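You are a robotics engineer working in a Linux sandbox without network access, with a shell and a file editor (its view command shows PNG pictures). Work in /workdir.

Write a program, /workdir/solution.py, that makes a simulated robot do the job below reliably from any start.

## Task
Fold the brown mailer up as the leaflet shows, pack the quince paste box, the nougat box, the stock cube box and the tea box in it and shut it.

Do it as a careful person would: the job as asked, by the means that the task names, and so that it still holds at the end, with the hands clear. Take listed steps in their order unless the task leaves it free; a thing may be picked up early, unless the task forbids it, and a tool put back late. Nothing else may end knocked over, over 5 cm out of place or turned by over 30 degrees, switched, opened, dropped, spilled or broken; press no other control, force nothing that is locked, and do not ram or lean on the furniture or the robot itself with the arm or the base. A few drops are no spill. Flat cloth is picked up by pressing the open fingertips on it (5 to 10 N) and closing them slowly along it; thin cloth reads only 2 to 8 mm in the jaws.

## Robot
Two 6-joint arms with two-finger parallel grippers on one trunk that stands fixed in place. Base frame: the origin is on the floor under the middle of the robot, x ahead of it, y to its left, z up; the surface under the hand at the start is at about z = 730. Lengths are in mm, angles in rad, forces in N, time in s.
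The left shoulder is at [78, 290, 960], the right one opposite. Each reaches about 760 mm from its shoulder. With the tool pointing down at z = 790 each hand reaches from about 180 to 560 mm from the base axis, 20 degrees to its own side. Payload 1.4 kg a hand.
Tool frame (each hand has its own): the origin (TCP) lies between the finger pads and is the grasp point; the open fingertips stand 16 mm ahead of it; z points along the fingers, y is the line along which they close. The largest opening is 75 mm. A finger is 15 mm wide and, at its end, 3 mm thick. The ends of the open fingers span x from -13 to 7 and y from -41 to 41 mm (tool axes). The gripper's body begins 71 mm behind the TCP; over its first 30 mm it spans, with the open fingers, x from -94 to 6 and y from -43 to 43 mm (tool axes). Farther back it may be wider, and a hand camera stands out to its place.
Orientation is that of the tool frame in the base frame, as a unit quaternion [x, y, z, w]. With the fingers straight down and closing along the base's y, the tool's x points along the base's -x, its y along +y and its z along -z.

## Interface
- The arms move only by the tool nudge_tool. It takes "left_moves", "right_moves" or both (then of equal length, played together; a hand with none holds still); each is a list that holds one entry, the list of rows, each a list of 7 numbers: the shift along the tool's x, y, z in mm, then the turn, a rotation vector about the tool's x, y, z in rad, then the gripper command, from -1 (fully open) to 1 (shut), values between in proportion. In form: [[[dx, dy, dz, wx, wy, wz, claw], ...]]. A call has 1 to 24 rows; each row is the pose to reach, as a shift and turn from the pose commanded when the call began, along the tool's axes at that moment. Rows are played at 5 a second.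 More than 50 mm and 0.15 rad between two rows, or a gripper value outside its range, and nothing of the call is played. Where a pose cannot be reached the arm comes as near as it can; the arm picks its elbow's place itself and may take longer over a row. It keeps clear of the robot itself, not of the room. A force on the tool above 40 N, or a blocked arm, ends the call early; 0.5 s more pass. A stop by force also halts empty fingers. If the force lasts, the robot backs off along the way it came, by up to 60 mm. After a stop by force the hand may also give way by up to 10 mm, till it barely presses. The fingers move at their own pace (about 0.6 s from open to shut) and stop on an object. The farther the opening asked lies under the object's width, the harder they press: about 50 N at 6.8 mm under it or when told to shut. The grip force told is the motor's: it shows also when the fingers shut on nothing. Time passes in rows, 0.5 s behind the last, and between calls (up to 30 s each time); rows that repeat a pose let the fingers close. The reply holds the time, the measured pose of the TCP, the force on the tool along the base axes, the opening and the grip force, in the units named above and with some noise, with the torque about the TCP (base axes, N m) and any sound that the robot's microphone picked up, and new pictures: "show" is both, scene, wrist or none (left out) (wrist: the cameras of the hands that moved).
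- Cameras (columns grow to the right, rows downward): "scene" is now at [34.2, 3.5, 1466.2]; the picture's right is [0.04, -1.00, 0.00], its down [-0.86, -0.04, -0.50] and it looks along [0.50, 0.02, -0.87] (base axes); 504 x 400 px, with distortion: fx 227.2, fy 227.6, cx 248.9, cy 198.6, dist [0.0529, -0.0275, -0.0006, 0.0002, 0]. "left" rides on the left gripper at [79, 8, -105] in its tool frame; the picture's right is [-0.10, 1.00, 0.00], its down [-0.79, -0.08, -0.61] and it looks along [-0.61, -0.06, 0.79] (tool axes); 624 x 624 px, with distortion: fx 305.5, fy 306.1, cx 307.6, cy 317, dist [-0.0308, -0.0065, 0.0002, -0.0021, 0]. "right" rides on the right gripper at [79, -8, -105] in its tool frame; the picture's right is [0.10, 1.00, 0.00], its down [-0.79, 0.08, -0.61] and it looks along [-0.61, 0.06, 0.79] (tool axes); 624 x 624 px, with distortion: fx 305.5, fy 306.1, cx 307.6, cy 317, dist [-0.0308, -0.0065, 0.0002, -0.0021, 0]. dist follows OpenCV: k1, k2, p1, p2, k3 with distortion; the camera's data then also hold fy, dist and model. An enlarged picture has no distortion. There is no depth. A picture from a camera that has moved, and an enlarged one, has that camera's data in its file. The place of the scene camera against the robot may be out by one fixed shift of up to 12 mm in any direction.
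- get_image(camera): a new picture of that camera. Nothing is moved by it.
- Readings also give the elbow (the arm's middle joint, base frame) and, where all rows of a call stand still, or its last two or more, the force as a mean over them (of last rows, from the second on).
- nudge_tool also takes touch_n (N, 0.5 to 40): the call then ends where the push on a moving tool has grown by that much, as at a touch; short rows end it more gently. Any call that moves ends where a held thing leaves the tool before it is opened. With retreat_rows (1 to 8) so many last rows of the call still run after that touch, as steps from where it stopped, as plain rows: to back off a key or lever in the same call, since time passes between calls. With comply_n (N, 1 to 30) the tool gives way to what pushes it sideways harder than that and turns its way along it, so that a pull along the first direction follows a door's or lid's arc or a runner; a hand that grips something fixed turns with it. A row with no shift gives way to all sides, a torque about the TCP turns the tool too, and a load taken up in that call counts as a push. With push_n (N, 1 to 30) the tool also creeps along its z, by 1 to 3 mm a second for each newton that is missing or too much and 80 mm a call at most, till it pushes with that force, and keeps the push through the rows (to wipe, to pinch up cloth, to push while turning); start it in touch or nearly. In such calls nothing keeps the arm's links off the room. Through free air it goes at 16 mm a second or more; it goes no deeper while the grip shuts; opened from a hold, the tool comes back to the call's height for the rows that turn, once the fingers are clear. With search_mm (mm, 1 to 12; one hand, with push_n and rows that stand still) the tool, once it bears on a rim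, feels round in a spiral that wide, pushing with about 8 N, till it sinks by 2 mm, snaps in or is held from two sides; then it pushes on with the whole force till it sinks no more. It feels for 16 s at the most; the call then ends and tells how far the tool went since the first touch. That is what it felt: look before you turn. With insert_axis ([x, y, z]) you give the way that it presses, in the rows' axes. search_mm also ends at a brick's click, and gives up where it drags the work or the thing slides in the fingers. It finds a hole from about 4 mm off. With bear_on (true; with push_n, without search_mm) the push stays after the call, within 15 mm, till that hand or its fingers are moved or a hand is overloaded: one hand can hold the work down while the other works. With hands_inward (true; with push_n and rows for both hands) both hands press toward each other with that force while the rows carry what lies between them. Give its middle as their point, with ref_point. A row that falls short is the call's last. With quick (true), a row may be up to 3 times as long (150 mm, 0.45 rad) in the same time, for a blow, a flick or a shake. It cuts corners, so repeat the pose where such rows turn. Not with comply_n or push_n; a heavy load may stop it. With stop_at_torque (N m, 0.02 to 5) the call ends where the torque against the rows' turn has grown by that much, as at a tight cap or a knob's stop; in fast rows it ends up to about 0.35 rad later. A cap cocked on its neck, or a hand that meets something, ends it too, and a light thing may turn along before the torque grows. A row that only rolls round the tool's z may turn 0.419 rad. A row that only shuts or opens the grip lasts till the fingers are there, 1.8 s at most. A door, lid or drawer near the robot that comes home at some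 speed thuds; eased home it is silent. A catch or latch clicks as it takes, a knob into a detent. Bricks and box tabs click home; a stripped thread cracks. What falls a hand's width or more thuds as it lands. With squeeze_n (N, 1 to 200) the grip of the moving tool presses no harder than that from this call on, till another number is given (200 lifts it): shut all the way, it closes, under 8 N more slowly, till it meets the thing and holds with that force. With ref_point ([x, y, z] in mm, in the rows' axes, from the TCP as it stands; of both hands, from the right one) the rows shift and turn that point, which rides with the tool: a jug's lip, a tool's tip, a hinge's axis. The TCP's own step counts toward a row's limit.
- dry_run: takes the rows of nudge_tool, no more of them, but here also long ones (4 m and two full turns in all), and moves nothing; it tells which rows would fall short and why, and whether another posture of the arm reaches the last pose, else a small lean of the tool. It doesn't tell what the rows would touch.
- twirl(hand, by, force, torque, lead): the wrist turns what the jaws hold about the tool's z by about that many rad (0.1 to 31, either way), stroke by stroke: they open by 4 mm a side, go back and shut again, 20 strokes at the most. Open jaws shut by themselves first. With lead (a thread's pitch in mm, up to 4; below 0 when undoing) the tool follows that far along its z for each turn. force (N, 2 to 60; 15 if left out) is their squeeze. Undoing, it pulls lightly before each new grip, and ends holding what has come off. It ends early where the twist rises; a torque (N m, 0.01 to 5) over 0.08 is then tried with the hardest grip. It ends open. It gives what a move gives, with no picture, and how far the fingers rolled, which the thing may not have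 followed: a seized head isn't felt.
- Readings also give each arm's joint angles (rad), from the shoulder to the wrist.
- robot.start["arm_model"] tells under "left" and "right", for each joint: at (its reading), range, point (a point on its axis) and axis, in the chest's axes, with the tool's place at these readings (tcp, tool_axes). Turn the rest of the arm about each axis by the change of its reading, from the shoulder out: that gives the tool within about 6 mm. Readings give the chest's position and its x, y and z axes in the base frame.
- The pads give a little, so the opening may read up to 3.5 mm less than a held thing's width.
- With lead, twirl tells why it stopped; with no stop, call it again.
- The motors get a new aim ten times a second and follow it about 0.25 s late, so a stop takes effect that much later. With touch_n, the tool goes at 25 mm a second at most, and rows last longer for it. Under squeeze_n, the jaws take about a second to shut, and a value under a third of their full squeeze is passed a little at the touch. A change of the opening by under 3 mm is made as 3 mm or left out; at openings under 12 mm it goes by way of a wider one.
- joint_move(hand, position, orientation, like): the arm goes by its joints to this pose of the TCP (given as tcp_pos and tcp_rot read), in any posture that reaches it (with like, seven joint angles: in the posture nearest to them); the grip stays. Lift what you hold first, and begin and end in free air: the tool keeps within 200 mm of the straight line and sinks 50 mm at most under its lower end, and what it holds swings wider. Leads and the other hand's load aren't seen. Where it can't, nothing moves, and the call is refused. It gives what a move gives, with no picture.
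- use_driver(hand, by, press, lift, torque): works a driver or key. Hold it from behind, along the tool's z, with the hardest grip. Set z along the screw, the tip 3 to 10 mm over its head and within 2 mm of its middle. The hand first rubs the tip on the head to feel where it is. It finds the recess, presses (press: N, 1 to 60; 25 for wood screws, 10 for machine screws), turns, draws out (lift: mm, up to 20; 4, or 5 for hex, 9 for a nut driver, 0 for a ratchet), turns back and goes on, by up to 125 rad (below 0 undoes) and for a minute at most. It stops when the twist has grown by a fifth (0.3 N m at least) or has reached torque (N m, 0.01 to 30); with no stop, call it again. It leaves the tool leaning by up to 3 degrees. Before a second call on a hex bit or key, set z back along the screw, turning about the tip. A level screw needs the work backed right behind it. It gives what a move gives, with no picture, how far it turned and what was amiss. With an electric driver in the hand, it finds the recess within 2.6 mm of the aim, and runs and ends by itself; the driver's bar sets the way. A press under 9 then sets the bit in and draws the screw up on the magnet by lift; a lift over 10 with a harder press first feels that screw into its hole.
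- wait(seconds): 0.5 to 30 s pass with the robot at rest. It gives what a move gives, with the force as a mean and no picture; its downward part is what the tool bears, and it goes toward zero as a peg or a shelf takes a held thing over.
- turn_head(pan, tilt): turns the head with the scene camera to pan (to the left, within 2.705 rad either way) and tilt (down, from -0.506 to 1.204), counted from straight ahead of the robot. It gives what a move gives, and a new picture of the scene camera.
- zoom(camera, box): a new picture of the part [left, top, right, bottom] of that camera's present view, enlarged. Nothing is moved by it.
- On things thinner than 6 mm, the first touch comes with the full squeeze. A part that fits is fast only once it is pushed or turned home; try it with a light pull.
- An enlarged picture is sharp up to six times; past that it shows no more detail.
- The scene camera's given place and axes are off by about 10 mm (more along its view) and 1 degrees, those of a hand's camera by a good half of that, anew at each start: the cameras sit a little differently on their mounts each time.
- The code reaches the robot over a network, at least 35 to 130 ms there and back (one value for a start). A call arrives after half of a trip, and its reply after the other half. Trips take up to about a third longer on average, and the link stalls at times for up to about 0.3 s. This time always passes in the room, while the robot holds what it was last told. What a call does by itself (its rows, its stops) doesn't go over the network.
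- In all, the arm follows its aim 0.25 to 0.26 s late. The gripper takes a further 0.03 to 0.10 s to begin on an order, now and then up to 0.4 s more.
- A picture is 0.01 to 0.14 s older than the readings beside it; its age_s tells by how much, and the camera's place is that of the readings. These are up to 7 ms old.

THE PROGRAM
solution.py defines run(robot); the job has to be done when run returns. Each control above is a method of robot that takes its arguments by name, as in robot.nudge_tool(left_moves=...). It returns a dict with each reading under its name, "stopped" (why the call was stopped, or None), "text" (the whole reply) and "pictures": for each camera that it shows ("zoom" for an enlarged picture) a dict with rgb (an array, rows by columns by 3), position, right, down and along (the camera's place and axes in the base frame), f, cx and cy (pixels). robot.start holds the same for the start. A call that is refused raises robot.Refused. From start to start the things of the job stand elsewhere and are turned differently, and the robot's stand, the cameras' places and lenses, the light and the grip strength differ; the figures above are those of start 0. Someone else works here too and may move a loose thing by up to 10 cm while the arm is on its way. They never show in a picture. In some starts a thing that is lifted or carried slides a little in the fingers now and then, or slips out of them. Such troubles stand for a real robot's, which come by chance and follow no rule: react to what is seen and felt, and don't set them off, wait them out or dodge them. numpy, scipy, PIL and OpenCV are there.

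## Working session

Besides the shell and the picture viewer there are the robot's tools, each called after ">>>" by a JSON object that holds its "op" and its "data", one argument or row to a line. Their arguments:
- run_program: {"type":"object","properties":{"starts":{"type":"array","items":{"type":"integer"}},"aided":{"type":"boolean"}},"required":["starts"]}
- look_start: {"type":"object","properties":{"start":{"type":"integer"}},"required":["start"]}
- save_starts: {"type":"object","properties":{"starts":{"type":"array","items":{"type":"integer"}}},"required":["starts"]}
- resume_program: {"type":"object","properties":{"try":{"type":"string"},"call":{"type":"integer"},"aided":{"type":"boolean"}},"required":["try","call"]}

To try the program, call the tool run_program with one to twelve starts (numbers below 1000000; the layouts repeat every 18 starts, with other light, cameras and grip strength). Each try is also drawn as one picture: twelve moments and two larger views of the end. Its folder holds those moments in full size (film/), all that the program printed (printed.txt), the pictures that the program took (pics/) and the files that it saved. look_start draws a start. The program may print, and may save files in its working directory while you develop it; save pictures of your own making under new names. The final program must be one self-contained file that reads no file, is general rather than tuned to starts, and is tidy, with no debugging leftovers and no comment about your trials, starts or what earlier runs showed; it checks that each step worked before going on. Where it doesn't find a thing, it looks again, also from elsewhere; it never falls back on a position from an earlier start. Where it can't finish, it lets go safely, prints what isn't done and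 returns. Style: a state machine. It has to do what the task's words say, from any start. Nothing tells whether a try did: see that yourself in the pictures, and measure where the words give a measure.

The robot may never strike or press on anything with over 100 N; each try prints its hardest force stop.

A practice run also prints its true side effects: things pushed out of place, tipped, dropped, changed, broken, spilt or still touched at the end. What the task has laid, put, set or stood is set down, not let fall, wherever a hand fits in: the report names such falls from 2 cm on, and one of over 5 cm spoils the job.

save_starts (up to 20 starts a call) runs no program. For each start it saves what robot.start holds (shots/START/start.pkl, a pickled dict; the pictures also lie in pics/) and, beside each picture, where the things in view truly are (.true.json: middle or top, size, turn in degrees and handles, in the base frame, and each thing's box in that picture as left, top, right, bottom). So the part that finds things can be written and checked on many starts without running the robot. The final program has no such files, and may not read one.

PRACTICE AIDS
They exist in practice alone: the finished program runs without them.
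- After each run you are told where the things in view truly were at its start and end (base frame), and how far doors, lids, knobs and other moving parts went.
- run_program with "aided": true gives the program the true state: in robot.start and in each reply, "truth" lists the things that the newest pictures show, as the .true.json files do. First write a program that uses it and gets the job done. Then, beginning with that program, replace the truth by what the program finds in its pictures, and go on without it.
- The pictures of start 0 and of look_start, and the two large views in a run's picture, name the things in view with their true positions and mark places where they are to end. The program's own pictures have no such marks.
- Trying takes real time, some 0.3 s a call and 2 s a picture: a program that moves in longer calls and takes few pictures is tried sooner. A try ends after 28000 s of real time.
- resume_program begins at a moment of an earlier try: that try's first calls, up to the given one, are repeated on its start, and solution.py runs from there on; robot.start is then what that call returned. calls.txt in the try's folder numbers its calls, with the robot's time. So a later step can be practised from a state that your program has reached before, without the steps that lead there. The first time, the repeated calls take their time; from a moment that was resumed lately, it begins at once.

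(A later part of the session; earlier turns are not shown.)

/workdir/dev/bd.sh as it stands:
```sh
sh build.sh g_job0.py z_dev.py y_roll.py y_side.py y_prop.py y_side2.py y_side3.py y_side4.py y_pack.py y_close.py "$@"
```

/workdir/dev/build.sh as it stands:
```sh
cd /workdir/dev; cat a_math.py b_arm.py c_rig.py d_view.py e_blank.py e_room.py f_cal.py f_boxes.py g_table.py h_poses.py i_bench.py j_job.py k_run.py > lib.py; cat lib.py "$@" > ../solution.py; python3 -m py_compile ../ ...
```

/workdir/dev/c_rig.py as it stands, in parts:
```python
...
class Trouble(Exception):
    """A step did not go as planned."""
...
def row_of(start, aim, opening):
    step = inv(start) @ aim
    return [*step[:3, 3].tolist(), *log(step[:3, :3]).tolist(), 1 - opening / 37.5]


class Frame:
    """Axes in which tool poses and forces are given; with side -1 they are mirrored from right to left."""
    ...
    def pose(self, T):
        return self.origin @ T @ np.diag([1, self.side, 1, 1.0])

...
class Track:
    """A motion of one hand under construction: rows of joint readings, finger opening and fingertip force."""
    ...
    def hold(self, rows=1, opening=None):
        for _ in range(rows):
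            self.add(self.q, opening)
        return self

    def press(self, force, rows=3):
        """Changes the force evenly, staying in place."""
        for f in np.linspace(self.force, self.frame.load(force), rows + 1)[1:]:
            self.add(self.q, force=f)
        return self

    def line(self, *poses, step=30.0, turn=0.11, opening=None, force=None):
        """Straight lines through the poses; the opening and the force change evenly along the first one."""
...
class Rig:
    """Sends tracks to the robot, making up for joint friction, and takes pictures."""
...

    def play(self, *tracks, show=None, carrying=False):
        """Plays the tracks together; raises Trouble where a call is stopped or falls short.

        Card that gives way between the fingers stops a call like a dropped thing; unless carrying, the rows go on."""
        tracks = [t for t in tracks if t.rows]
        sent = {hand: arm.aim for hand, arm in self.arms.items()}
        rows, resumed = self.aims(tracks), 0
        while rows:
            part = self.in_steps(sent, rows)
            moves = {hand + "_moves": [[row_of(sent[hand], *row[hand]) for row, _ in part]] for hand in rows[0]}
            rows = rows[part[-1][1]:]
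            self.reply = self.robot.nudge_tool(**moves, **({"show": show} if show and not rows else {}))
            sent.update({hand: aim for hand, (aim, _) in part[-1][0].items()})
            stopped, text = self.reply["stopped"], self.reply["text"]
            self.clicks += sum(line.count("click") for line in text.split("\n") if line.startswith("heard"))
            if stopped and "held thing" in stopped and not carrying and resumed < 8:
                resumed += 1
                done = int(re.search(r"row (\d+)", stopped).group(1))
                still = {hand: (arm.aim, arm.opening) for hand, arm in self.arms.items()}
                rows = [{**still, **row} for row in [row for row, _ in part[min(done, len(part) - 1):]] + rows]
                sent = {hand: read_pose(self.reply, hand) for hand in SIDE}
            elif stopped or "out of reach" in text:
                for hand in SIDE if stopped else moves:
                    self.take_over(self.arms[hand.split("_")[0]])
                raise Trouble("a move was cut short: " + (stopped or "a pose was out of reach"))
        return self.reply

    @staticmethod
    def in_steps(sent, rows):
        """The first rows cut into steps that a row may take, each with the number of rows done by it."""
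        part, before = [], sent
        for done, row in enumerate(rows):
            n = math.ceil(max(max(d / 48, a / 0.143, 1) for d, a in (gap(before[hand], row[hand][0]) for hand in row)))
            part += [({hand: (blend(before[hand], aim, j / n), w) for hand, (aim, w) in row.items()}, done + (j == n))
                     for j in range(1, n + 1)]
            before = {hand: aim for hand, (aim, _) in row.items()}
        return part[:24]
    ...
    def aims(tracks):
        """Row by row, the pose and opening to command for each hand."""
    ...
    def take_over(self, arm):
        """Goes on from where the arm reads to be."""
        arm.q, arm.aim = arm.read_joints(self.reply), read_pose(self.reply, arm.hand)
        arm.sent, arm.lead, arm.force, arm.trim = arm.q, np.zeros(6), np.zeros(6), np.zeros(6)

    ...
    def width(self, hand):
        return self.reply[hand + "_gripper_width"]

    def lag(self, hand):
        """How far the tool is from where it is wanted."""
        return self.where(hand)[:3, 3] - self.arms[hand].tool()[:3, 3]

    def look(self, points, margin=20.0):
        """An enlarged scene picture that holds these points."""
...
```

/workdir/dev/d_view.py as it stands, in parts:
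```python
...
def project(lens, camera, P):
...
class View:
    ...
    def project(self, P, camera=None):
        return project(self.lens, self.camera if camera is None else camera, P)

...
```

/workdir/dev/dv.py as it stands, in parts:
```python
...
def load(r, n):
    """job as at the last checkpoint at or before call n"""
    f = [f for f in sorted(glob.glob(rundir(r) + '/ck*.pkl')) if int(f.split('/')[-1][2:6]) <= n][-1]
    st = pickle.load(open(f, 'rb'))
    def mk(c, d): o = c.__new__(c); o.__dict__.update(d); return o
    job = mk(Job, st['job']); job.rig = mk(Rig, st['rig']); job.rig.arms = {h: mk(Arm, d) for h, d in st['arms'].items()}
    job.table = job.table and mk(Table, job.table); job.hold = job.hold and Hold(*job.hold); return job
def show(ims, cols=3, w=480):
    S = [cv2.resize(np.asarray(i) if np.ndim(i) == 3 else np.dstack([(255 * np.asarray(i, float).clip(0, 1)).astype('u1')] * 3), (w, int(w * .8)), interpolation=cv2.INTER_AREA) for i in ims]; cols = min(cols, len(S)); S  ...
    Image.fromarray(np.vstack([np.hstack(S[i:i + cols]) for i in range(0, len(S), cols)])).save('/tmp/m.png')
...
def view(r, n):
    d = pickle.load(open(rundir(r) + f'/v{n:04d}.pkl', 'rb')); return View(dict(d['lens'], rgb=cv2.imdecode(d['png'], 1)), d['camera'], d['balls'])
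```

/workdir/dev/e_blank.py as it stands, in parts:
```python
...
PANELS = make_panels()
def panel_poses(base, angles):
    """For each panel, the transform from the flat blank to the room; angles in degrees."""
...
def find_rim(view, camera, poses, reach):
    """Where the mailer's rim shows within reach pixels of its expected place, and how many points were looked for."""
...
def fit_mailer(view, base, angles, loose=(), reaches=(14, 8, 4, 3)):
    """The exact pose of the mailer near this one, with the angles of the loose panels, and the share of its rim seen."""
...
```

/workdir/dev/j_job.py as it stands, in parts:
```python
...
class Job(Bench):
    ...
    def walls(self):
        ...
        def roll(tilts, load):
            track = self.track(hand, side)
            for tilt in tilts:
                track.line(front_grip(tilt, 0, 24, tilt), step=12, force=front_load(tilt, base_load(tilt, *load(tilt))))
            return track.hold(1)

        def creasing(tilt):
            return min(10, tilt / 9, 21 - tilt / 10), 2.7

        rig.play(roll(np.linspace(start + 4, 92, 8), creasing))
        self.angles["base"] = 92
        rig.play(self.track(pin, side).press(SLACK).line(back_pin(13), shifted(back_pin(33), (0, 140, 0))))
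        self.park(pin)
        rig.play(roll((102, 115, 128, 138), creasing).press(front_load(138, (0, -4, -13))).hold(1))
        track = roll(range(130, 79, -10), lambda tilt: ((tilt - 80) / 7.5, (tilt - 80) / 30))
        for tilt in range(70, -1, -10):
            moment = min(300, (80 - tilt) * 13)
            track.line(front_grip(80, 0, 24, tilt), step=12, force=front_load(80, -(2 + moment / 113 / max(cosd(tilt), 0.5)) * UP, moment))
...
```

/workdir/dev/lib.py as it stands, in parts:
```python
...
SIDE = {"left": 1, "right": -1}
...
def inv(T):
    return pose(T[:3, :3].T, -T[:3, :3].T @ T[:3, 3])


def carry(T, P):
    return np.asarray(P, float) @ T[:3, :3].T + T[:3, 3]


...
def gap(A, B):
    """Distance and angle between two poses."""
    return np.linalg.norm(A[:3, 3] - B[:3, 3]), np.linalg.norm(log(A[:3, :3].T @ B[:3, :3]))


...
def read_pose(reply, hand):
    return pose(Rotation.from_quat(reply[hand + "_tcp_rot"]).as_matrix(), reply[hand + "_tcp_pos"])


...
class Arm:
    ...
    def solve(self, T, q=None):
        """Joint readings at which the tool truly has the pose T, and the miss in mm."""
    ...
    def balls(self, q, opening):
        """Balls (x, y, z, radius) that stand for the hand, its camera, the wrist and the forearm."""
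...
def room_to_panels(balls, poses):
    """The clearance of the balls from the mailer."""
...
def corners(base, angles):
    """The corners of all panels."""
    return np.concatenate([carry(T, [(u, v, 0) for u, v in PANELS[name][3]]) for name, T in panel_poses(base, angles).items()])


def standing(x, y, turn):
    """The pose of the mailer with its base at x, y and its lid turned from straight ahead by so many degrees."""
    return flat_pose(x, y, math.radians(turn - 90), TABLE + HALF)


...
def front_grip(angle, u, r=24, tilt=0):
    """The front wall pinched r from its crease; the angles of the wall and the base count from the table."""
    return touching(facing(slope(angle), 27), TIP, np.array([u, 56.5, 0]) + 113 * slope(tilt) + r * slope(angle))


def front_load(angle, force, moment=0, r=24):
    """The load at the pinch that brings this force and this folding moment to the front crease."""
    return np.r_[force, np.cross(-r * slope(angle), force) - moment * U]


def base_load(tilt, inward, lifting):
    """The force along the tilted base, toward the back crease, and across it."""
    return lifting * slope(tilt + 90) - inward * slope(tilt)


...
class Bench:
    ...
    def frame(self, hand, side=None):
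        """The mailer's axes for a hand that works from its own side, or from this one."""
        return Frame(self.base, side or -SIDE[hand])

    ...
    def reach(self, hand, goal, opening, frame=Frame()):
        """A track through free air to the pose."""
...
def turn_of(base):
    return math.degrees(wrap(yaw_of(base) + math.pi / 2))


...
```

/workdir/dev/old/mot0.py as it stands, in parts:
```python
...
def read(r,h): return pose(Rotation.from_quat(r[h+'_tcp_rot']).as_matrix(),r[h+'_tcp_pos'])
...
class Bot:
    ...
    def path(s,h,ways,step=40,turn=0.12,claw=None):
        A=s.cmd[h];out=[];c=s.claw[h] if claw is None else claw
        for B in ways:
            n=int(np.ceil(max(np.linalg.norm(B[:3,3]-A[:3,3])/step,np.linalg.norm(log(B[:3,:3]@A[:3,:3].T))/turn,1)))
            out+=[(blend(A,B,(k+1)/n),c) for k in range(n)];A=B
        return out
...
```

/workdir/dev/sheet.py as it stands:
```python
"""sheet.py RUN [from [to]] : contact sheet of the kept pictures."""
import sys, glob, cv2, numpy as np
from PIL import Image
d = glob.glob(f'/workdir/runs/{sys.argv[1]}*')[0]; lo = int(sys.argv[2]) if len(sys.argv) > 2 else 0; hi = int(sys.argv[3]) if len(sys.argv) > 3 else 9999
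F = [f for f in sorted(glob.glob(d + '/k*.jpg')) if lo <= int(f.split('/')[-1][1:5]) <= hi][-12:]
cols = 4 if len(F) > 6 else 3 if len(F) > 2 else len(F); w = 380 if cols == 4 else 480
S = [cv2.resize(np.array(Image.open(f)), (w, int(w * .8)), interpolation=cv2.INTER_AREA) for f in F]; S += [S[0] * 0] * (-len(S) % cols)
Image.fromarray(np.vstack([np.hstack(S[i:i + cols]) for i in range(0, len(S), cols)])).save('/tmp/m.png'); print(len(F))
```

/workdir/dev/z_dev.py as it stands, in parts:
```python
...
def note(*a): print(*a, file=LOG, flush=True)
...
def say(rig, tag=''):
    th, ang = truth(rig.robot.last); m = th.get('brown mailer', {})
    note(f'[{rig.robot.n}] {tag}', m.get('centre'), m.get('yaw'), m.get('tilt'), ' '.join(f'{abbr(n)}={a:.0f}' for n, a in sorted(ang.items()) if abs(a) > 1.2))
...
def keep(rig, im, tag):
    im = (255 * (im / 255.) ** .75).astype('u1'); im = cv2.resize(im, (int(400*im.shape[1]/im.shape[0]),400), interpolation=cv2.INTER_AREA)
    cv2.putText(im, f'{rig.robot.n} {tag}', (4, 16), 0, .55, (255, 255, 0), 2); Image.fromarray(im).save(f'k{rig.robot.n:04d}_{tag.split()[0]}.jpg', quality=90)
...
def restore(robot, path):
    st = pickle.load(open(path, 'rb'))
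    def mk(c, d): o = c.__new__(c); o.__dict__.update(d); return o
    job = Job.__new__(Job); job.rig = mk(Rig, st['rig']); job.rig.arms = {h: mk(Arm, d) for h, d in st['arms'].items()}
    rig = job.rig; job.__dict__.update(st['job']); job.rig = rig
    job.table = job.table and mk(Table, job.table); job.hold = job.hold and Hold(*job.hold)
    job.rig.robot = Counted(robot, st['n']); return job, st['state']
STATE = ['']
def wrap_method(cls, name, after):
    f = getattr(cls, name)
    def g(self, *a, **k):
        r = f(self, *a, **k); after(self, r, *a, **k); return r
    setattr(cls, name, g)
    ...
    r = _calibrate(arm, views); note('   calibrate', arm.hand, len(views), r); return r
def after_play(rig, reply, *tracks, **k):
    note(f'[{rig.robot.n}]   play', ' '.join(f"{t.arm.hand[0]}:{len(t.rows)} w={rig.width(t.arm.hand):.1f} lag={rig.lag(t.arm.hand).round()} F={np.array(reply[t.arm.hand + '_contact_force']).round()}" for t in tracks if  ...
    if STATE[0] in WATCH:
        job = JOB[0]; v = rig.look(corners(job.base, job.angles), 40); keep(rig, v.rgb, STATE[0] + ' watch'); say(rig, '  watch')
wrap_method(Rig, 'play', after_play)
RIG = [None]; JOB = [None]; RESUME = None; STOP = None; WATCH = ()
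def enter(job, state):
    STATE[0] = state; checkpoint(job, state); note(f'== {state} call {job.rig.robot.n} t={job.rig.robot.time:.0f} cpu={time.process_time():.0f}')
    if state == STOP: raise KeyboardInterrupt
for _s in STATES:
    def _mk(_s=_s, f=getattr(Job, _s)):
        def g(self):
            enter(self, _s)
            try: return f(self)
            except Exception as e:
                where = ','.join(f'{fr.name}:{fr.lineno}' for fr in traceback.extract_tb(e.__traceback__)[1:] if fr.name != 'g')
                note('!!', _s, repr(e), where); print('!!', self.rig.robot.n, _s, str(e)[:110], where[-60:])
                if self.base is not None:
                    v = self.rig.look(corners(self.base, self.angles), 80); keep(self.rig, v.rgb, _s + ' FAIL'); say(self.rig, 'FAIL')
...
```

View /tmp/m.png

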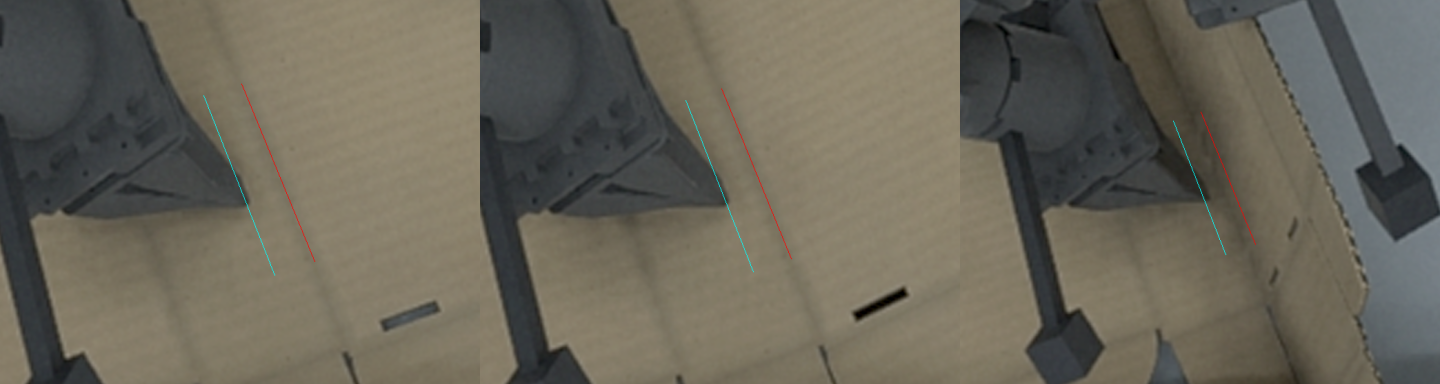

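```bash
cd /workdir/dev; python3 - <<'E'
s=open('z_dev.py').read()
a=s.index("def after_play"); b=s.index("RIG = [None]")
s=s[:a]+'''def after_play(rig, reply, *tracks, **k):
    moving = {t.arm.hand: len(t.rows) for t in tracks if t.rows}
    B = JOB[0].base[:3, :3] if JOB[0].base is not None else np.eye(3)
    note(f'[{rig.robot.n}]  ', [f for f in traceback.extract_stack() if f.name not in ('g', 'after_play', 'fine')][-1].name, ' '.join(f"{h[0]}:{moving.get(h, 0)} w={rig.width(h):.1f} lag={(rig.lag(h) @ B).round().astype(int)} F={(np.array(reply[h + '_contact_force']) @ B).round().astype(int)}" for h in SIDE if h in moving or rig.arms[h].force.any()))
    if STATE[0] in WATCH:
        job = JOB[0]; v = rig.look(corners(job.base, job.angles), 40); keep(rig, v.rgb, STATE[0] + ' watch'); say(rig, '  watch')
wrap_method(Rig, 'play', after_play)
_play = Rig.play
def fine(rig, *tracks, **k):
    n = FINE.get(STATE[0]); tracks = [t for t in tracks if t.rows]
    if not n: return _play(rig, *tracks, **k)
    for i in range(0, max(len(t.rows) for t in tracks), n):
        parts = [Track(t.arm) for t in tracks]
        for p, t in zip(parts, tracks): p.rows = t.rows[i:i + n] or t.rows[-1:]
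        r = _play(rig, *parts, **k)
    return r
Rig.play = fine; FINE = {}
'''+s[b:]
open('z_dev.py','w').write(s)
E
cat > res.sh <<'E'
# res.sh RUN CALL 'python settings'
f=$(ls /workdir/runs/$1*/ck$(printf %04d $2)_*.pkl | tail -1)
echo "RESUME='$f'; $3" > /tmp/set.py; sh /workdir/dev/build.sh z_dev.py /tmp/set.py; echo $f
E
sh res.sh 074 119 "FINE={'walls':6}; STOP='ears'"
```

```text
/workdir/runs/074_start11/ck0119_walls.pkl
```

>>> {"op": "resume_program", "data": {
  "try": "074_start11",
  "call": 119,
  "aided": true
}}

```text
start 11: the program ran to its end; ended at 234 s after 10 calls; force stops 1, the hardest at 40 N; side effects: ob box front is still touched; ob box back is still touched; picture: runs/075_start11/film.png
truly, at the start (base frame, mm): brown mailer middle [392.0, 9.0, 731.0], turned -80.0 degrees; quince paste box middle [584.0, 423.0, 739.0], turned 153.0 degrees; brown mailer inside top [396.0, 10.0, 733.0], turned -80.0 degrees; nougat box middle [426.0, -305.0, 739.0], turned -129.0 degrees; stock cube box middle [591.0, 259.0, 739.0], turned -99.0 degrees; tea box middle [580.0, -180.0, 739.0], turned -139.0 degrees; brown mailer left inner wall middle [360.0, 197.0, 731.0], turned to 0.0 degrees (shut 90.0, open 0.0); brown mailer left wall top middle [365.0, 166.0, 731.0], turned to 0.0 degrees (shut 90.0, open 0.0); brown mailer left outer wall middle [370.0, 135.0, 731.0], turned to -0.0 degrees (shut 90.0, open 0.0); brown mailer left front ear middle [289.0, 113.0, 731.0], turned to -0.0 degrees (shut 90.0, open 0.0); brown mailer left back ear middle [454.0, 142.0, 731.0], turned to 0.0 degrees (shut 90.0, open 0.0); brown mailer right front ear middle [330.0, -123.0, 731.0], turned to -0.0 degrees (shut 90.0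, open 0.0); brown mailer front wall middle [309.0, -5.0, 731.0], turned to 0.0 degrees (shut 90.0, open 0.0); brown mailer right outer wall middle [414.0, -116.0, 731.0], turned to -0.0 degrees (shut 90.0, open 0.0); brown mailer left lid wing middle [541.0, 145.0, 731.0], turned to 0.0 degrees (shut 90.0, open 0.0); brown mailer right wall top middle [419.0, -147.0, 731.0], turned to 0.0 degrees (shut 90.0, open 0.0)
truly, at the end (base frame, mm): brown mailer middle [390.0, -88.0, 789.0], turned 14.0 degrees; quince paste box middle [324.0, 433.0, 739.0], turned -180.0 degrees; brown mailer inside top [389.0, -86.0, 785.0], turned 14.0 degrees; nougat box middle [466.0, -437.0, 739.0], turned -179.0 degrees; stock cube box middle [448.0, 434.0, 739.0], turned 179.0 degrees; tea box middle [326.0, -438.0, 739.0], turned -179.0 degrees; brown mailer front wall middle [390.0, -92.0, 874.0], turned to 5.7 degrees (shut 90.0, open 0.0); brown mailer back wall middle [382.0, -56.0, 733.0], turned to 85.0 degrees (shut 90.0, open 0.0); brown mailer left back ear middle [266.0, -86.0, 732.0], turned to 1.2 degrees (shut 90.0, open 0.0); brown mailer lid middle [362.0, 25.0, 732.0], turned to 0.7 degrees (shut 90.0, open 0.0); brown mailer left outer wall middle [266.0, -118.0, 788.0], turned to 0.7 degrees (shut 90.0, open 0.0); brown mailer left front ear middle [274.0, -121.0, 872.0], turned to 0.0 degrees (shut 90.0, open 0.0); brown mailer left lid wing middle [257.0, 0.0, 732.0], turned to 0.5 degrees (shut 90.0, open 0.0); brown mailer right front ear middle [506.0, -63.0, 874.0], turned to 0.0 degrees (shut 90.0, open 0.0); brown mailer left wall top middle [235.0, -126.0, 788.0], turned to -0.0 degrees (shut 90.0, open 0.0); brown mailer right back ear middle [499.0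, -28.0, 734.0], turned to 1.1 degrees (shut 90.0, open 0.0)
truly, parts that move: brown mailer left inner wall turns from 90 (shut) to 0 (open) degrees: 0 at the start, 0 to 0 on the way, -0 at the end; brown mailer left wall top turns from 90 (shut) to 0 (open) degrees: 0 at the start, 0 to 0 on the way, -0 at the end; brown mailer left outer wall turns from 90 (shut) to 0 (open) degrees: -0 at the start, -0 to 4 on the way, 0.7 at the end; brown mailer left front ear turns from 90 (shut) to 0 (open) degrees: -0 at the start, -0 to -0 on the way, 0 at the end; brown mailer left back ear turns from 90 (shut) to 0 (open) degrees: 0 at the start, -3.1 to 1.2 on the way, 1.2 at the end; brown mailer right front ear turns from 90 (shut) to 0 (open) degrees: -0 at the start, -0 to -0 on the way, 0 at the end; brown mailer front wall turns from 90 (shut) to 0 (open) degrees: 0 at the start, -2.9 to 9.1 on the way, 5.7 at the end; brown mailer right outer wall turns from 90 (shut) to 0 (open) degrees: -0 at the start, -0 to 0.2 on the way, 0.2 at the end
!! 127 walls a move was cut short: stopped in row 5 (left hand): the force on the tool passed its limit at 40 N (the readin walls:1556,fine:1932,play:384
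Not done: walls: a move was cut short: stopped in row 5 (left hand): the force on the tool passed its limit at 40 N (the readings are from after the stop); the commanded pose is now the measured one
```

```bash
cd /workdir/dev; cut -c1-220 ../runs/075_start11/log.txt; python3 - <<'E'
from dv import *
job=load('074',119); A=job.rig.arms
for tilt in (60,75,85,92):
    q=A['right'].solve(Frame(job.base,job.side).pose(front_grip(tilt,0,24,tilt)))[0]
    a=A['left'].balls(A['left'].q,0); b=A['right'].balls(q,0)
    d=np.linalg.norm(a[:,None,:3]-b[None,:,:3],axis=2)-a[:,None,3]-b[None,:,3]; print(tilt,d.min(),np.unravel_index(d.argmin(),d.shape))
    P=panel_poses(job.base,{'base':tilt}); print({n:[round(room_to_panels(a[k:k+1],{n:P[n]})) for k in range(21)] for n in ('base','left outer','right outer')})
print(carry(inv(job.base),a[:21,:3]).round())
E
```

```text
== walls call 119 t=0 cpu=0
[120]   walls l:0 w=0.0 lag=[-4  2 -4] F=[ 0  4 17] r:6 w=36.1 lag=[-1  0  0] F=[0 1 0]
[121]   walls l:0 w=0.0 lag=[-4  2 -4] F=[ 1  4 16] r:6 w=36.1 lag=[-1  0 -2] F=[-1  1  2]
[122]   walls l:0 w=0.0 lag=[-4  2 -4] F=[ 0  3 16] r:6 w=36.1 lag=[-3  2 -3] F=[ 1 -2  0]
[123]   walls l:0 w=0.0 lag=[-4  2 -4] F=[ 1  5 15] r:6 w=2.2 lag=[-2  1  0] F=[-1  0  0]
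[124]   walls l:0 w=0.0 lag=[-4  2 -4] F=[ 0  5 16] r:6 w=2.2 lag=[-3  4  3] F=[ 0 -4  1]
[125]   walls l:0 w=0.0 lag=[-4  2 -3] F=[ 0  5 18] r:6 w=2.2 lag=[-4 -1  0] F=[-2 -7  4]
[126]   walls l:0 w=0.0 lag=[-3  2 -1] F=[ 0  5 19] r:6 w=2.2 lag=[-4 -2  2] F=[-5 -6 11]
   <127> stops so far: 1, the hardest at 40 N | stopped in row 5 (left hand): the force on the tool passed its limit at 40 N (the readings are from after the stop); the commanded pose is now the measured one
!! walls Trouble('a move was cut short: stopped in row 5 (left hand): the force on the tool passed its limit at 40 N (the readings are from after the stop); the commanded pose is now the measured one') walls:1556,fine:19
[128] FAIL [390.0, -88.0, 789.0] 14.0 86 back=85 front=6
[129] END [390.0, -88.0, 789.0] 14.0 86 back=85 front=6
time 234.2
60 102.36256754187526 (np.int64(12), np.int64(0))
{'base': [14, 13, 21, 19, 35, 31, 59, 53, 60, 53, 72, 64, 74, 83, 91, 75, 83, 91, 75, 83, 91], 'left outer': [72, 72, 76, 75, 87, 85, 97, 92, 125, 121, 160, 156, 106, 113, 120, 131, 137, 142, 159, 164, 169], 'right outer': [116, 116, 108, 108, 103, 102, 117, 114, 91, 86, 82, 75, 126, 131, 137, 102, 109, 115, 84, 92, 99]}
75 74.74983697299506 (np.int64(12), np.int64(0))
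{'base': [12, 11, 18, 15, 31, 25, 54, 42, 54, 42, 65, 52, 56, 71, 87, 56, 72, 87, 56, 72, 87], 'left outer': [71, 71, 75, 74, 85, 82, 94, 86, 122, 116, 157, 150, 93, 104, 116, 120, 129, 139, 150, 157, 166], 'right outer': [116, 116, 107, 107, 101, 99, 115, 108, 87, 79, 76, 64, 115, 124, 134, 89, 100, 112, 68, 81, 95]}
85 56.24187360850259 (np.int64(12), np.int64(0))
{'base': [10, 9, 16, 12, 27, 19, 48, 32, 48, 32, 58, 41, 41, 60, 80, 41, 60, 80, 41, 60, 80], 'left outer': [71, 71, 74, 73, 83, 80, 90, 80, 119, 112, 153, 146, 84, 96, 111, 113, 123, 135, 143, 152, 162], 'right outer': [116, 116, 107, 106, 100, 97, 111, 104, 83, 73, 70, 55, 107, 117, 129, 78, 91, 106, 55, 71, 89]}
92 34.65592054846155 (np.int64(30), np.int64(8))
{'base': [9, 7, 13, 9, 23, 14, 43, 25, 43, 25, 52, 32, 29, 51, 73, 29, 51, 73, 29, 51, 73], 'left outer': [71, 70, 74, 72, 82, 79, 86, 77, 116, 109, 150, 143, 77, 90, 106, 107, 118, 130, 139, 148, 158], 'right outer': [115, 115, 106, 105, 99, 96, 109, 101, 79, 69, 64, 49, 101, 112, 125, 72, 85, 101, 46, 63, 82]}
[[-23.  72.  13.]
 [-23.  71.  14.]
 [-17.  82.  20.]
 [-17.  78.  24.]
 [ -9.  96.  32.]
 [ -9.  88.  40.]
 [-13. 119.  47.]
 [-13. 102.  63.]
 [ 22. 119.  47.]
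 [ 22. 102.  64.]
 [ 55. 127.  55.]
 [ 55. 108.  73.]
 [-14. 111.  98.]
 [-13. 132.  78.]
 [-13. 153.  58.]
 [ 20. 111.  98.]
 [ 21. 132.  78.]
 [ 21. 153.  58.]
 [ 54. 111.  99.]
 [ 55. 132.  79.]
 [ 55. 153.  59.]]
```

```bash
cd /workdir/dev; cat > /tmp/x.py <<'E'
def run(robot):
    job, state = restore(robot, RESUME); RIG[0], JOB[0] = job.rig, job; rig=job.rig
    hand, pin, side = job.first, job.second, job.side; start = 23
    track = job.reach(hand, front_grip(start + 2, 0, 75, start + 2), 36, job.frame(hand, side))
    rig.play(track.hold(1).line(front_grip(start, 0, 24, start), step=12).hold(1).hold(4, 0))
    for tilts in ((27,36,45,54,64),(72,),(77,),(81,),(85,),(88,),(92,)):
        t = job.track(hand, side)
        for tilt in tilts: t.line(front_grip(tilt, 0, 24, tilt), step=12, force=front_load(tilt, base_load(tilt, min(10, tilt / 9), 2.7)))
        try: rig.play(t.hold(1))
        except Trouble: note(rig.reply['text']); break
        v = rig.look(carry(job.base, [(0,60,0),(0,60,200),(-100,150,100),(100,0,100)]), 30); keep(rig, v.rgb, f'{tilts[-1]}'); say(rig)
    for h in SIDE: keep(rig, rig.robot.get_image(camera=h)['pictures'][h]['rgb'], h)
E
sh res.sh 074 119 "pass"; sh build.sh z_dev.py /tmp/set.py /tmp/x.py
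```

```text
/workdir/runs/074_start11/ck0119_walls.pkl
```

>>> {"op": "resume_program", "data": {
  "try": "074_start11",
  "call": 119,
  "aided": true
}}

```text
start 11: the program ran to its end; ended at 236 s after 17 calls; force stops 0; side effects: ob box front is still touched; ob box back is still touched; picture: runs/076_start11/film.png
truly, at the start (base frame, mm): brown mailer middle [392.0, 9.0, 731.0], turned -80.0 degrees; quince paste box middle [584.0, 423.0, 739.0], turned 153.0 degrees; brown mailer inside top [396.0, 10.0, 733.0], turned -80.0 degrees; nougat box middle [426.0, -305.0, 739.0], turned -129.0 degrees; stock cube box middle [591.0, 259.0, 739.0], turned -99.0 degrees; tea box middle [580.0, -180.0, 739.0], turned -139.0 degrees; brown mailer left inner wall middle [360.0, 197.0, 731.0], turned to 0.0 degrees (shut 90.0, open 0.0); brown mailer left wall top middle [365.0, 166.0, 731.0], turned to 0.0 degrees (shut 90.0, open 0.0); brown mailer left outer wall middle [370.0, 135.0, 731.0], turned to -0.0 degrees (shut 90.0, open 0.0); brown mailer left front ear middle [289.0, 113.0, 731.0], turned to -0.0 degrees (shut 90.0, open 0.0); brown mailer left back ear middle [454.0, 142.0, 731.0], turned to 0.0 degrees (shut 90.0, open 0.0); brown mailer right front ear middle [330.0, -123.0, 731.0], turned to -0.0 degrees (shut 90.0, open 0.0); brown mailer front wall middle [309.0, -5.0, 731.0], turned to 0.0 degrees (shut 90.0, open 0.0); brown mailer right outer wall middle [414.0, -116.0, 731.0], turned to -0.0 degrees (shut 90.0, open 0.0); brown mailer left lid wing middle [541.0, 145.0, 731.0], turned to 0.0 degrees (shut 90.0, open 0.0); brown mailer right wall top middle [419.0, -147.0, 731.0], turned to 0.0 degrees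 (shut 90.0, open 0.0)
truly, at the end (base frame, mm): brown mailer middle [385.0, -85.0, 788.0], turned 14.0 degrees; brown mailer inside top [385.0, -84.0, 784.0], turned 14.0 degrees; nougat box middle [466.0, -437.0, 739.0], turned -179.0 degrees; stock cube box middle [448.0, 434.0, 739.0], turned 179.0 degrees; tea box middle [326.0, -438.0, 739.0], turned -179.0 degrees; brown mailer front wall middle [384.0, -82.0, 873.0], turned to -0.4 degrees (shut 90.0, open 0.0); brown mailer back wall middle [379.0, -60.0, 731.0], turned to 92.7 degrees (shut 90.0, open 0.0); brown mailer lid middle [359.0, 21.0, 732.0], turned to 0.4 degrees (shut 90.0, open 0.0); brown mailer left back ear middle [263.0, -90.0, 732.0], turned to 1.1 degrees (shut 90.0, open 0.0); brown mailer left front ear middle [268.0, -110.0, 871.0], turned to 0.0 degrees (shut 90.0, open 0.0); brown mailer left outer wall middle [262.0, -115.0, 788.0], turned to 1.1 degrees (shut 90.0, open 0.0); brown mailer left lid wing middle [254.0, -4.0, 732.0], turned to 0.1 degrees (shut 90.0, open 0.0); brown mailer right front ear middle [500.0, -53.0, 871.0], turned to 0.0 degrees (shut 90.0, open 0.0); brown mailer left wall top middle [230.0, -122.0, 788.0], turned to -0.0 degrees (shut 90.0, open 0.0); brown mailer right back ear middle [495.0, -33.0, 732.0], turned to 1.1 degrees (shut 90.0, open 0.0); brown mailer right lid wing middle [463.0, 48.0, 732.0], turned to 0.8 degrees (shut 90.0, open 0.0)
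truly, parts that move: brown mailer left inner wall turns from 90 (shut) to 0 (open) degrees: 0 at the start, 0 to 0 on the way, 0 at the end; brown mailer left wall top turns from 90 (shut) to 0 (open) degrees: 0 at the start, 0 to 0 on the way, -0 at the end; brown mailer left outer wall turns from 90 (shut) to 0 (open) degrees: -0 at the start, -0 to 3.4 on the way, 1.1 at the end; brown mailer left front ear turns from 90 (shut) to 0 (open) degrees: -0 at the start, -0 to -0 on the way, 0 at the end; brown mailer left back ear turns from 90 (shut) to 0 (open) degrees: 0 at the start, -3.6 to 1.1 on the way, 1.1 at the end; brown mailer right front ear turns from 90 (shut) to 0 (open) degrees: -0 at the start, -0 to -0 on the way, 0 at the end; brown mailer front wall turns from 90 (shut) to 0 (open) degrees: 0 at the start, -0.4 to 2.6 on the way, -0.4 at the end; brown mailer right outer wall turns from 90 (shut) to 0 (open) degrees: -0 at the start, -0 to 2.9 on the way, 1.8 at the end
```

```bash
cd /workdir/dev; cut -c1-200 ../runs/076_start11/log.txt; python3 sheet.py 076 125
```

```text
[120]   run l:0 w=0.0 lag=[-4  2 -4] F=[ 0  3 17] r:24 w=2.2 lag=[-2  0 -2] F=[-1 -3  0]
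[121]   run l:0 w=0.0 lag=[-3  2 -2] F=[ 0  5 19] r:11 w=2.2 lag=[-4  1  2] F=[-3 -8  4]
[122]  [393.0, -113.0, 783.0] 14.0 63 back=63 front=2 Lbe=-2 Louter=3 Rbe=-1 Router=3
[123]   run l:0 w=0.0 lag=[-3  2 -2] F=[ 0  6 19] r:3 w=2.2 lag=[-5  0  2] F=[-1 -7  7]
[124]  [391.0, -106.0, 787.0] 14.0 71 back=70 front=2 Lbe=-2 Louter=3 Rbe=-2 Router=3
[125]   run l:0 w=0.0 lag=[-3  2 -1] F=[ 0  5 20] r:3 w=2.2 lag=[-5  0  2] F=[-3 -7  8]
[126]  [390.0, -102.0, 789.0] 14.0 75 back=75 front=2 Lbe=-3 Louter=3 Rbe=-3 Router=3
[127]   run l:0 w=0.0 lag=[-3  2 -1] F=[ 0  6 18] r:2 w=2.2 lag=[-5  0  2] F=[-3 -6 12]
[128]  [389.0, -98.0, 790.0] 14.0 80 back=80 front=3 Lbe=-3 Louter=3 Rbe=-3 Router=3
[129]   run l:0 w=0.0 lag=[-3  2 -1] F=[ 0  5 18] r:2 w=2.2 lag=[-5  0  3] F=[-2 -5 12]
[130]  [388.0, -94.0, 790.0] 14.0 83 back=83 front=3 Lbe=-4 Louter=3 Rbe=-3 Router=3
[131]   run l:0 w=0.0 lag=[-4  2 -4] F=[ 1  3 15] r:2 w=2.2 lag=[-6  1  0] F=[-2 -4 11]
[132]  [386.0, -91.0, 788.0] 14.0 87 back=87 front=2 Router=2
[133]   run l:0 w=0.0 lag=[-4  2 -4] F=[ 1  4 16] r:2 w=2.2 lag=[-6  3  0] F=[-4 -2 10]
[134]  [385.0, -85.0, 788.0] 14.0 93 back=93 Router=2
7
```

View /tmp/m.png

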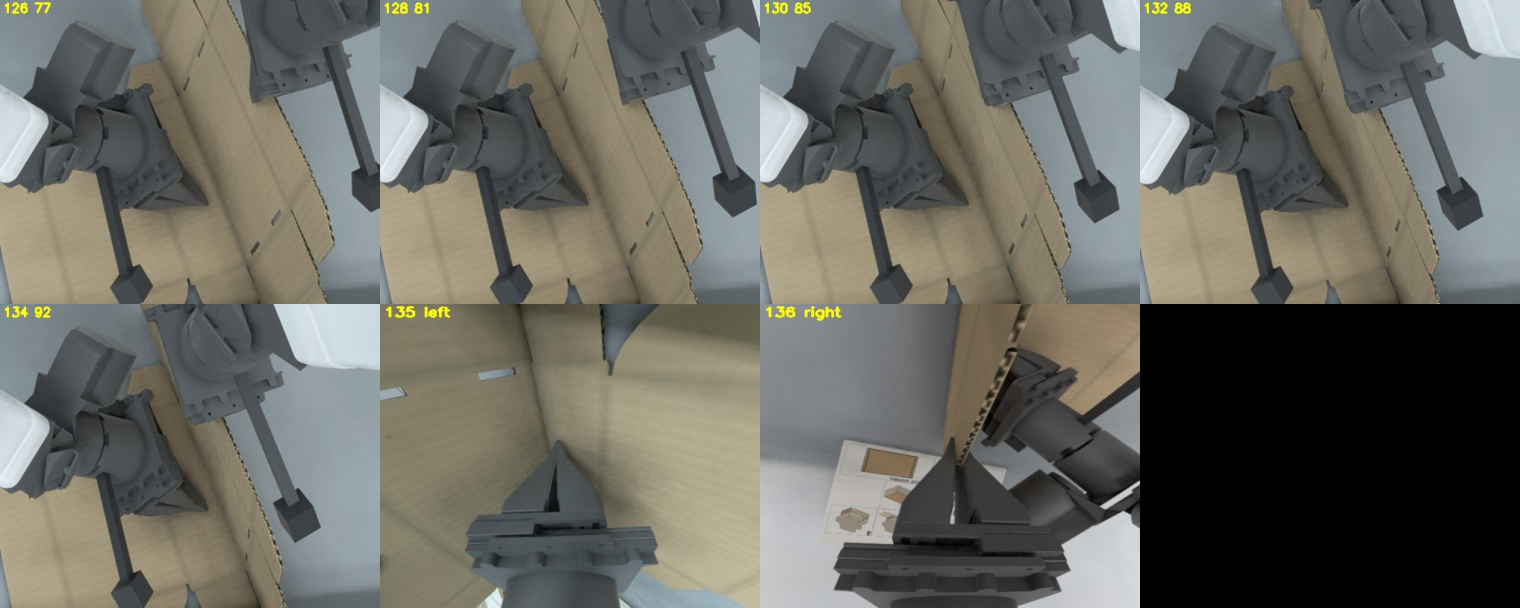

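```bash
cd /workdir/dev; python3 - <<'E'
s=open('c_rig.py').read()
a=s.index("    def play(self"); b=s.index("    @staticmethod\n    def in_steps")
s=s[:a]+'''    def play(self, *tracks, show=None, carrying=False):
        """Plays the tracks together; raises Trouble where a call is stopped or falls short.

        Card that gives way between the fingers stops a call like a dropped thing, and a crease that snaps stops it like
        a blow; then the rows go on."""
        tracks = [t for t in tracks if t.rows]
        sent = {hand: arm.aim for hand, arm in self.arms.items()}
        rows, patience = self.aims(tracks), 8
        while rows:
            part = self.in_steps(sent, rows)
            moves = {hand + "_moves": [[row_of(sent[hand], *row[hand]) for row, _ in part]] for hand in rows[0]}
            rows = rows[part[-1][1]:]
            self.reply = self.robot.nudge_tool(**moves, **({"show": show} if show and not rows else {}))
            sent.update({hand: aim for hand, (aim, _) in part[-1][0].items()})
            stopped, text = self.reply["stopped"], self.reply["text"]
            self.clicks += sum(line.count("click") for line in text.split("\\n") if line.startswith("heard"))
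            if not stopped and "out of reach" not in text:
                continue
            row = re.search(r"row (\\d+)", stopped or "")
            patience -= 9 if carrying or not row else 1 if "held thing" in stopped else 4 if "force" in stopped else 9
            if patience < 0:
                for hand in SIDE if stopped else moves:
                    self.take_over(self.arms[hand.split("_")[0]])
                raise Trouble("a move was cut short: " + (stopped or "a pose was out of reach"))
            sent = {hand: read_pose(self.reply, hand) for hand in SIDE}
            played = [row for row, _ in part]
            nearest = np.argmin([max(gap(sent[hand], aim)[0] for hand, (aim, _) in row.items()) for row in played[:int(row.group(1))]])
            first = min(int(row.group(1)), len(played) - 1) if "held thing" in stopped else nearest
            still = {hand: (arm.aim, arm.opening) for hand, arm in self.arms.items()}
            rows = [{**still, **row} for row in played[first:] + rows]
        return self.reply

'''+s[b:]
open('c_rig.py','w').write(s)
s=open('j_job.py').read()
s=s.replace("rig.play(roll(np.linspace(start + 4, 92, 8), creasing))","rig.play(roll(np.linspace(start + 4, 92, 8), creasing), self.track(pin, side).press((0, -3, -9), 10))")
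open('j_job.py','w').write(s)
E
sh res.sh 074 119 "pass"
```

```text
/workdir/runs/074_start11/ck0119_walls.pkl
```

>>> {"op": "resume_program", "data": {
  "try": "074_start11",
  "call": 119,
  "aided": true
}}

```text
start 11: the program ran to its end; ended at 282 s after 23 calls; force stops 0; side effects: none; picture: runs/077_start11/film.png
truly, at the start (base frame, mm): brown mailer middle [392.0, 9.0, 731.0], turned -80.0 degrees; quince paste box middle [584.0, 423.0, 739.0], turned 153.0 degrees; brown mailer inside top [396.0, 10.0, 733.0], turned -80.0 degrees; nougat box middle [426.0, -305.0, 739.0], turned -129.0 degrees; stock cube box middle [591.0, 259.0, 739.0], turned -99.0 degrees; tea box middle [580.0, -180.0, 739.0], turned -139.0 degrees; brown mailer left inner wall middle [360.0, 197.0, 731.0], turned to 0.0 degrees (shut 90.0, open 0.0); brown mailer left wall top middle [365.0, 166.0, 731.0], turned to 0.0 degrees (shut 90.0, open 0.0); brown mailer left outer wall middle [370.0, 135.0, 731.0], turned to -0.0 degrees (shut 90.0, open 0.0); brown mailer left front ear middle [289.0, 113.0, 731.0], turned to -0.0 degrees (shut 90.0, open 0.0); brown mailer left back ear middle [454.0, 142.0, 731.0], turned to 0.0 degrees (shut 90.0, open 0.0); brown mailer right front ear middle [330.0, -123.0, 731.0], turned to -0.0 degrees (shut 90.0, open 0.0); brown mailer front wall middle [309.0, -5.0, 731.0], turned to 0.0 degrees (shut 90.0, open 0.0); brown mailer right outer wall middle [414.0, -116.0, 731.0], turned to -0.0 degrees (shut 90.0, open 0.0); brown mailer left lid wing middle [541.0, 145.0, 731.0], turned to 0.0 degrees (shut 90.0, open 0.0); brown mailer right wall top middle [419.0, -147.0, 731.0], turned to 0.0 degrees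 (shut 90.0, open 0.0)
truly, at the end (base frame, mm): brown mailer middle [443.0, -112.0, 736.0], turned -58.0 degrees; quince paste box middle [324.0, 433.0, 739.0], turned -180.0 degrees; brown mailer inside top [446.0, -110.0, 738.0], turned -58.0 degrees; nougat box middle [466.0, -437.0, 739.0], turned -179.0 degrees; stock cube box middle [448.0, 434.0, 739.0], turned 179.0 degrees; tea box middle [326.0, -438.0, 739.0], turned -179.0 degrees; brown mailer right front ear middle [448.0, -251.0, 754.0], turned to 0.0 degrees (shut 90.0, open 0.0); brown mailer front wall middle [383.0, -150.0, 757.0], turned to 61.9 degrees (shut 90.0, open 0.0); brown mailer right inner wall middle [545.0, -272.0, 735.0], turned to -0.0 degrees (shut 90.0, open 0.0); brown mailer right wall top middle [528.0, -246.0, 735.0], turned to 0.0 degrees (shut 90.0, open 0.0); brown mailer right outer wall middle [511.0, -219.0, 735.0], turned to 0.8 degrees (shut 90.0, open 0.0); brown mailer right lid wing middle [579.0, -155.0, 845.0], turned to 0.3 degrees (shut 90.0, open 0.0)
truly, parts that move: brown mailer left inner wall turns from 90 (shut) to 0 (open) degrees: 0 at the start, 0 to 0 on the way, -0 at the end; brown mailer left wall top turns from 90 (shut) to 0 (open) degrees: 0 at the start, 0 to 0 on the way, -0 at the end; brown mailer left outer wall turns from 90 (shut) to 0 (open) degrees: -0 at the start, -2.4 to 3.2 on the way, 0.7 at the end; brown mailer left front ear turns from 90 (shut) to 0 (open) degrees: -0 at the start, -0 to -0 on the way, 0 at the end; brown mailer left back ear turns from 90 (shut) to 0 (open) degrees: 0 at the start, -90.2 to 0.7 on the way, -75.3 at the end; brown mailer right front ear turns from 90 (shut) to 0 (open) degrees: -0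 at the start, -0 to -0 on the way, 0 at the end; brown mailer front wall turns from 90 (shut) to 0 (open) degrees: 0 at the start, -2.7 to 121.5 on the way, 61.9 at the end; brown mailer right outer wall turns from 90 (shut) to 0 (open) degrees: -0 at the start, -2.1 to 2.7 on the way, 0.8 at the end
!! 140 prop the mailer is not seen as it should be prop:1601,locate:1159
Not done: prop: the mailer is not seen as it should be
```

```bash
cd /workdir/dev; cut -c1-200 ../runs/077_start11/log.txt; python3 sheet.py 077 120
```

```text
== walls call 119 t=0 cpu=0
[120]   walls l:0 w=0.0 lag=[-4  2 -4] F=[ 0  3 17] r:24 w=2.2 lag=[-4  1 -2] F=[-2 -2  0]
[121]   walls l:10 w=0.0 lag=[-1  2 -1] F=[0 0 6] r:23 w=2.2 lag=[-6  3  0] F=[-3 -2 10]
[122]   walls l:9 w=0.0 lag=[ 1  3 -1] F=[ 2 -1 -2] r:0 w=2.2 lag=[-6  3  0] F=[-3 -3 12]
[123]   park l:15 w=74.8 lag=[-1  0  0] F=[ 0 -1 -1] r:0 w=2.2 lag=[-6  4  0] F=[-3 -1 12]
[124]   walls r:17 w=2.2 lag=[-2 -7 -6] F=[ 0  0 12]
[127]   walls r:56 w=2.2 lag=[-2 -4  1] F=[1 0 6]
[128]   locate [ 412.7 -146.8] turn 103.4 d=8.0 share=0.82 back=62 lid=1 | true [406.0, -148.0, 731.0] 14.0 0 back=63 front=92
== prop call 128 t=254 cpu=1
[129]   bring r:23 w=2.2 lag=[-1  2  2] F=[1 0 3]
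[130]   prop r:6 w=2.2 lag=[-1 -3 -1] F=[-2 -3 13]
[131]   locate [ 440.6 -107.3] turn 34.6 d=2.8 share=0.85 back=63 lid=1 | true [434.0, -108.0, 732.0] -55.0 0 back=63 front=60
[132]   approach l:16 w=0.0 lag=[ 0  0 -1] F=[-1  0  3] r:0 w=2.2 lag=[-1 -3 -1] F=[-2 -3 15]
[134]   prop l:24 w=0.0 lag=[-3  0 -4] F=[ 2 -1 -2] r:0 w=2.2 lag=[ 2  1 -2] F=[ 0  0 11]
[135]   park l:16 w=74.6 lag=[-2 -1 -1] F=[ 1 -2 -1] r:0 w=2.2 lag=[ 2  1 -2] F=[ 0  0 11]
[136]   let_go r:7 w=30.1 lag=[ 0 -1 -2] F=[ 0  2 -1]
[137]   park r:15 w=74.8 lag=[-1 -2  1] F=[-2  0 -2]
!! prop Trouble('the mailer is not seen as it should be') prop:1601,locate:1159
[141] FAIL [443.0, -112.0, 736.0] -58.0 3 front=62
[142] END [443.0, -112.0, 736.0] -58.0 3 front=62
time 281.3
4
```

View /tmp/m.png

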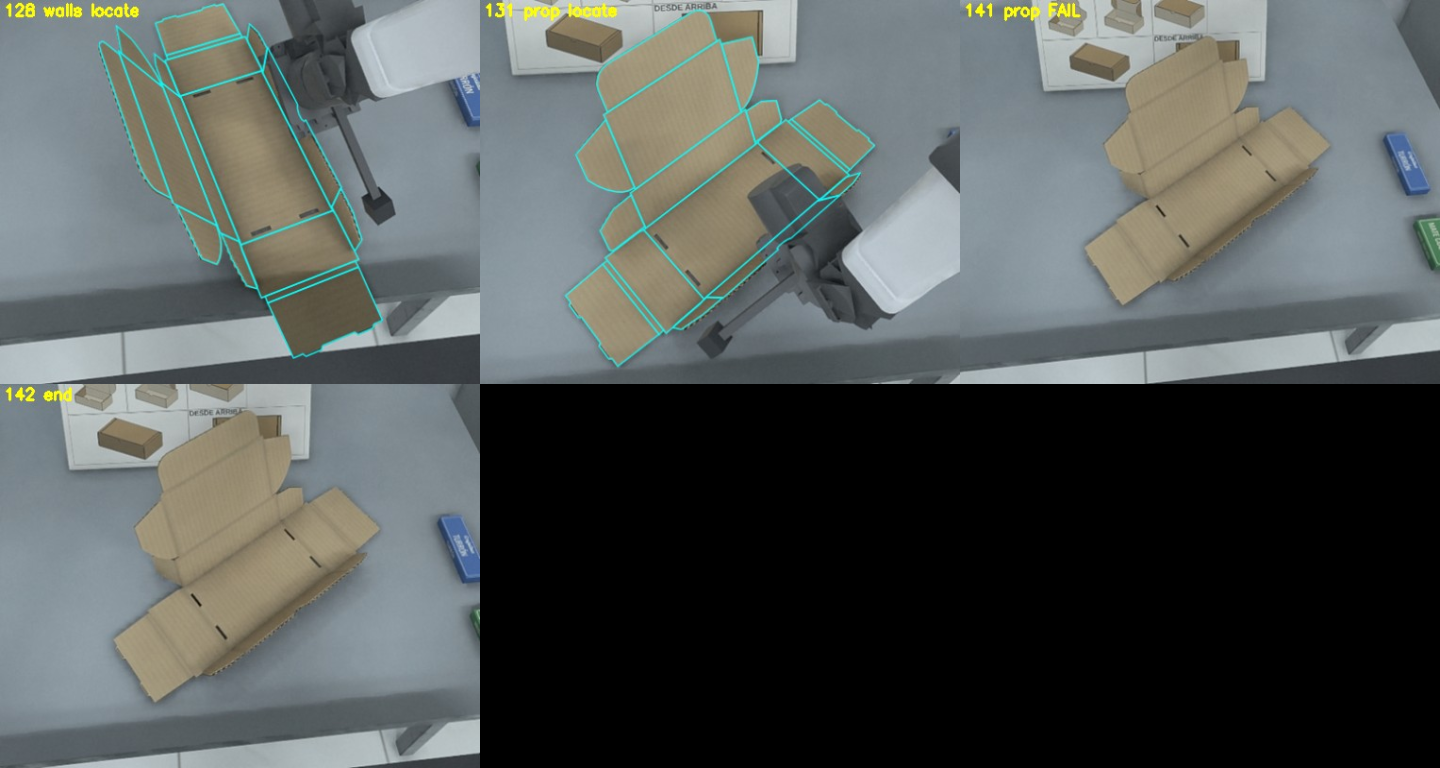

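```bash
cd /workdir/dev; cat > /tmp/t.py <<'E'
import sys; sys.path.insert(0,'/workdir/dev')
from dv import *
v=view('077',138); base=standing(440.6,-107.3,34.6); ims=[]
def draw(v,b,a,reach=3):
    im=v.rgb.copy()
    for n, T in panel_poses(b, a).items():
        P = np.array(PANELS[n][3], float); P = np.c_[P, np.zeros(len(P))]
        cv2.polylines(im, [np.round(v.project(carry(T, P)) * 8).astype('i4')], True, (0,255,255), 1, cv2.LINE_AA, 3)
    for p in find_rim(v,v.camera,panel_poses(b,a),reach)[0][1]: cv2.circle(im,tuple(p.round().astype(int).tolist()),1,(255,0,0),-1)
    return im
for ang,loose in (({'front':62,'back':69,'left back ear':-70,'base':3},('back','lid')),({'front':62,'back':63,'left back ear':-70,'base':0},('back','lid')),({'front':62,'back':63,'left back ear':-70,'base':0},('back','lid','base'))):
    b,a,s=fit_mailer(v,base,ang,loose); print(b[:3,3],turn_of(b),a,s); ims.append(draw(v,b,a))
show(ims)
E
python3 /tmp/t.py
```

```text
[ 445.52 -119.16  731.4 ] 31.632460544094613 {'front': 62, 'back': np.float64(59.21155292826299), 'left back ear': -70, 'base': 3, 'lid': np.float64(9.801714137607954)} 0.39154929577464787
[ 448.62 -113.55  731.4 ] 30.995109120100572 {'front': 62, 'back': np.float64(69.11156265394777), 'left back ear': -70, 'base': 0, 'lid': np.float64(0.12924776944515265)} 0.4339080459770115
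[ 454.95 -112.04  731.4 ] 31.67176703685439 {'front': 62, 'back': np.float64(73.3746649948423), 'left back ear': -70, 'base': np.float64(-4.901195333421132), 'lid': np.float64(-2.5472752544977557)} 0.7679083094555874
```

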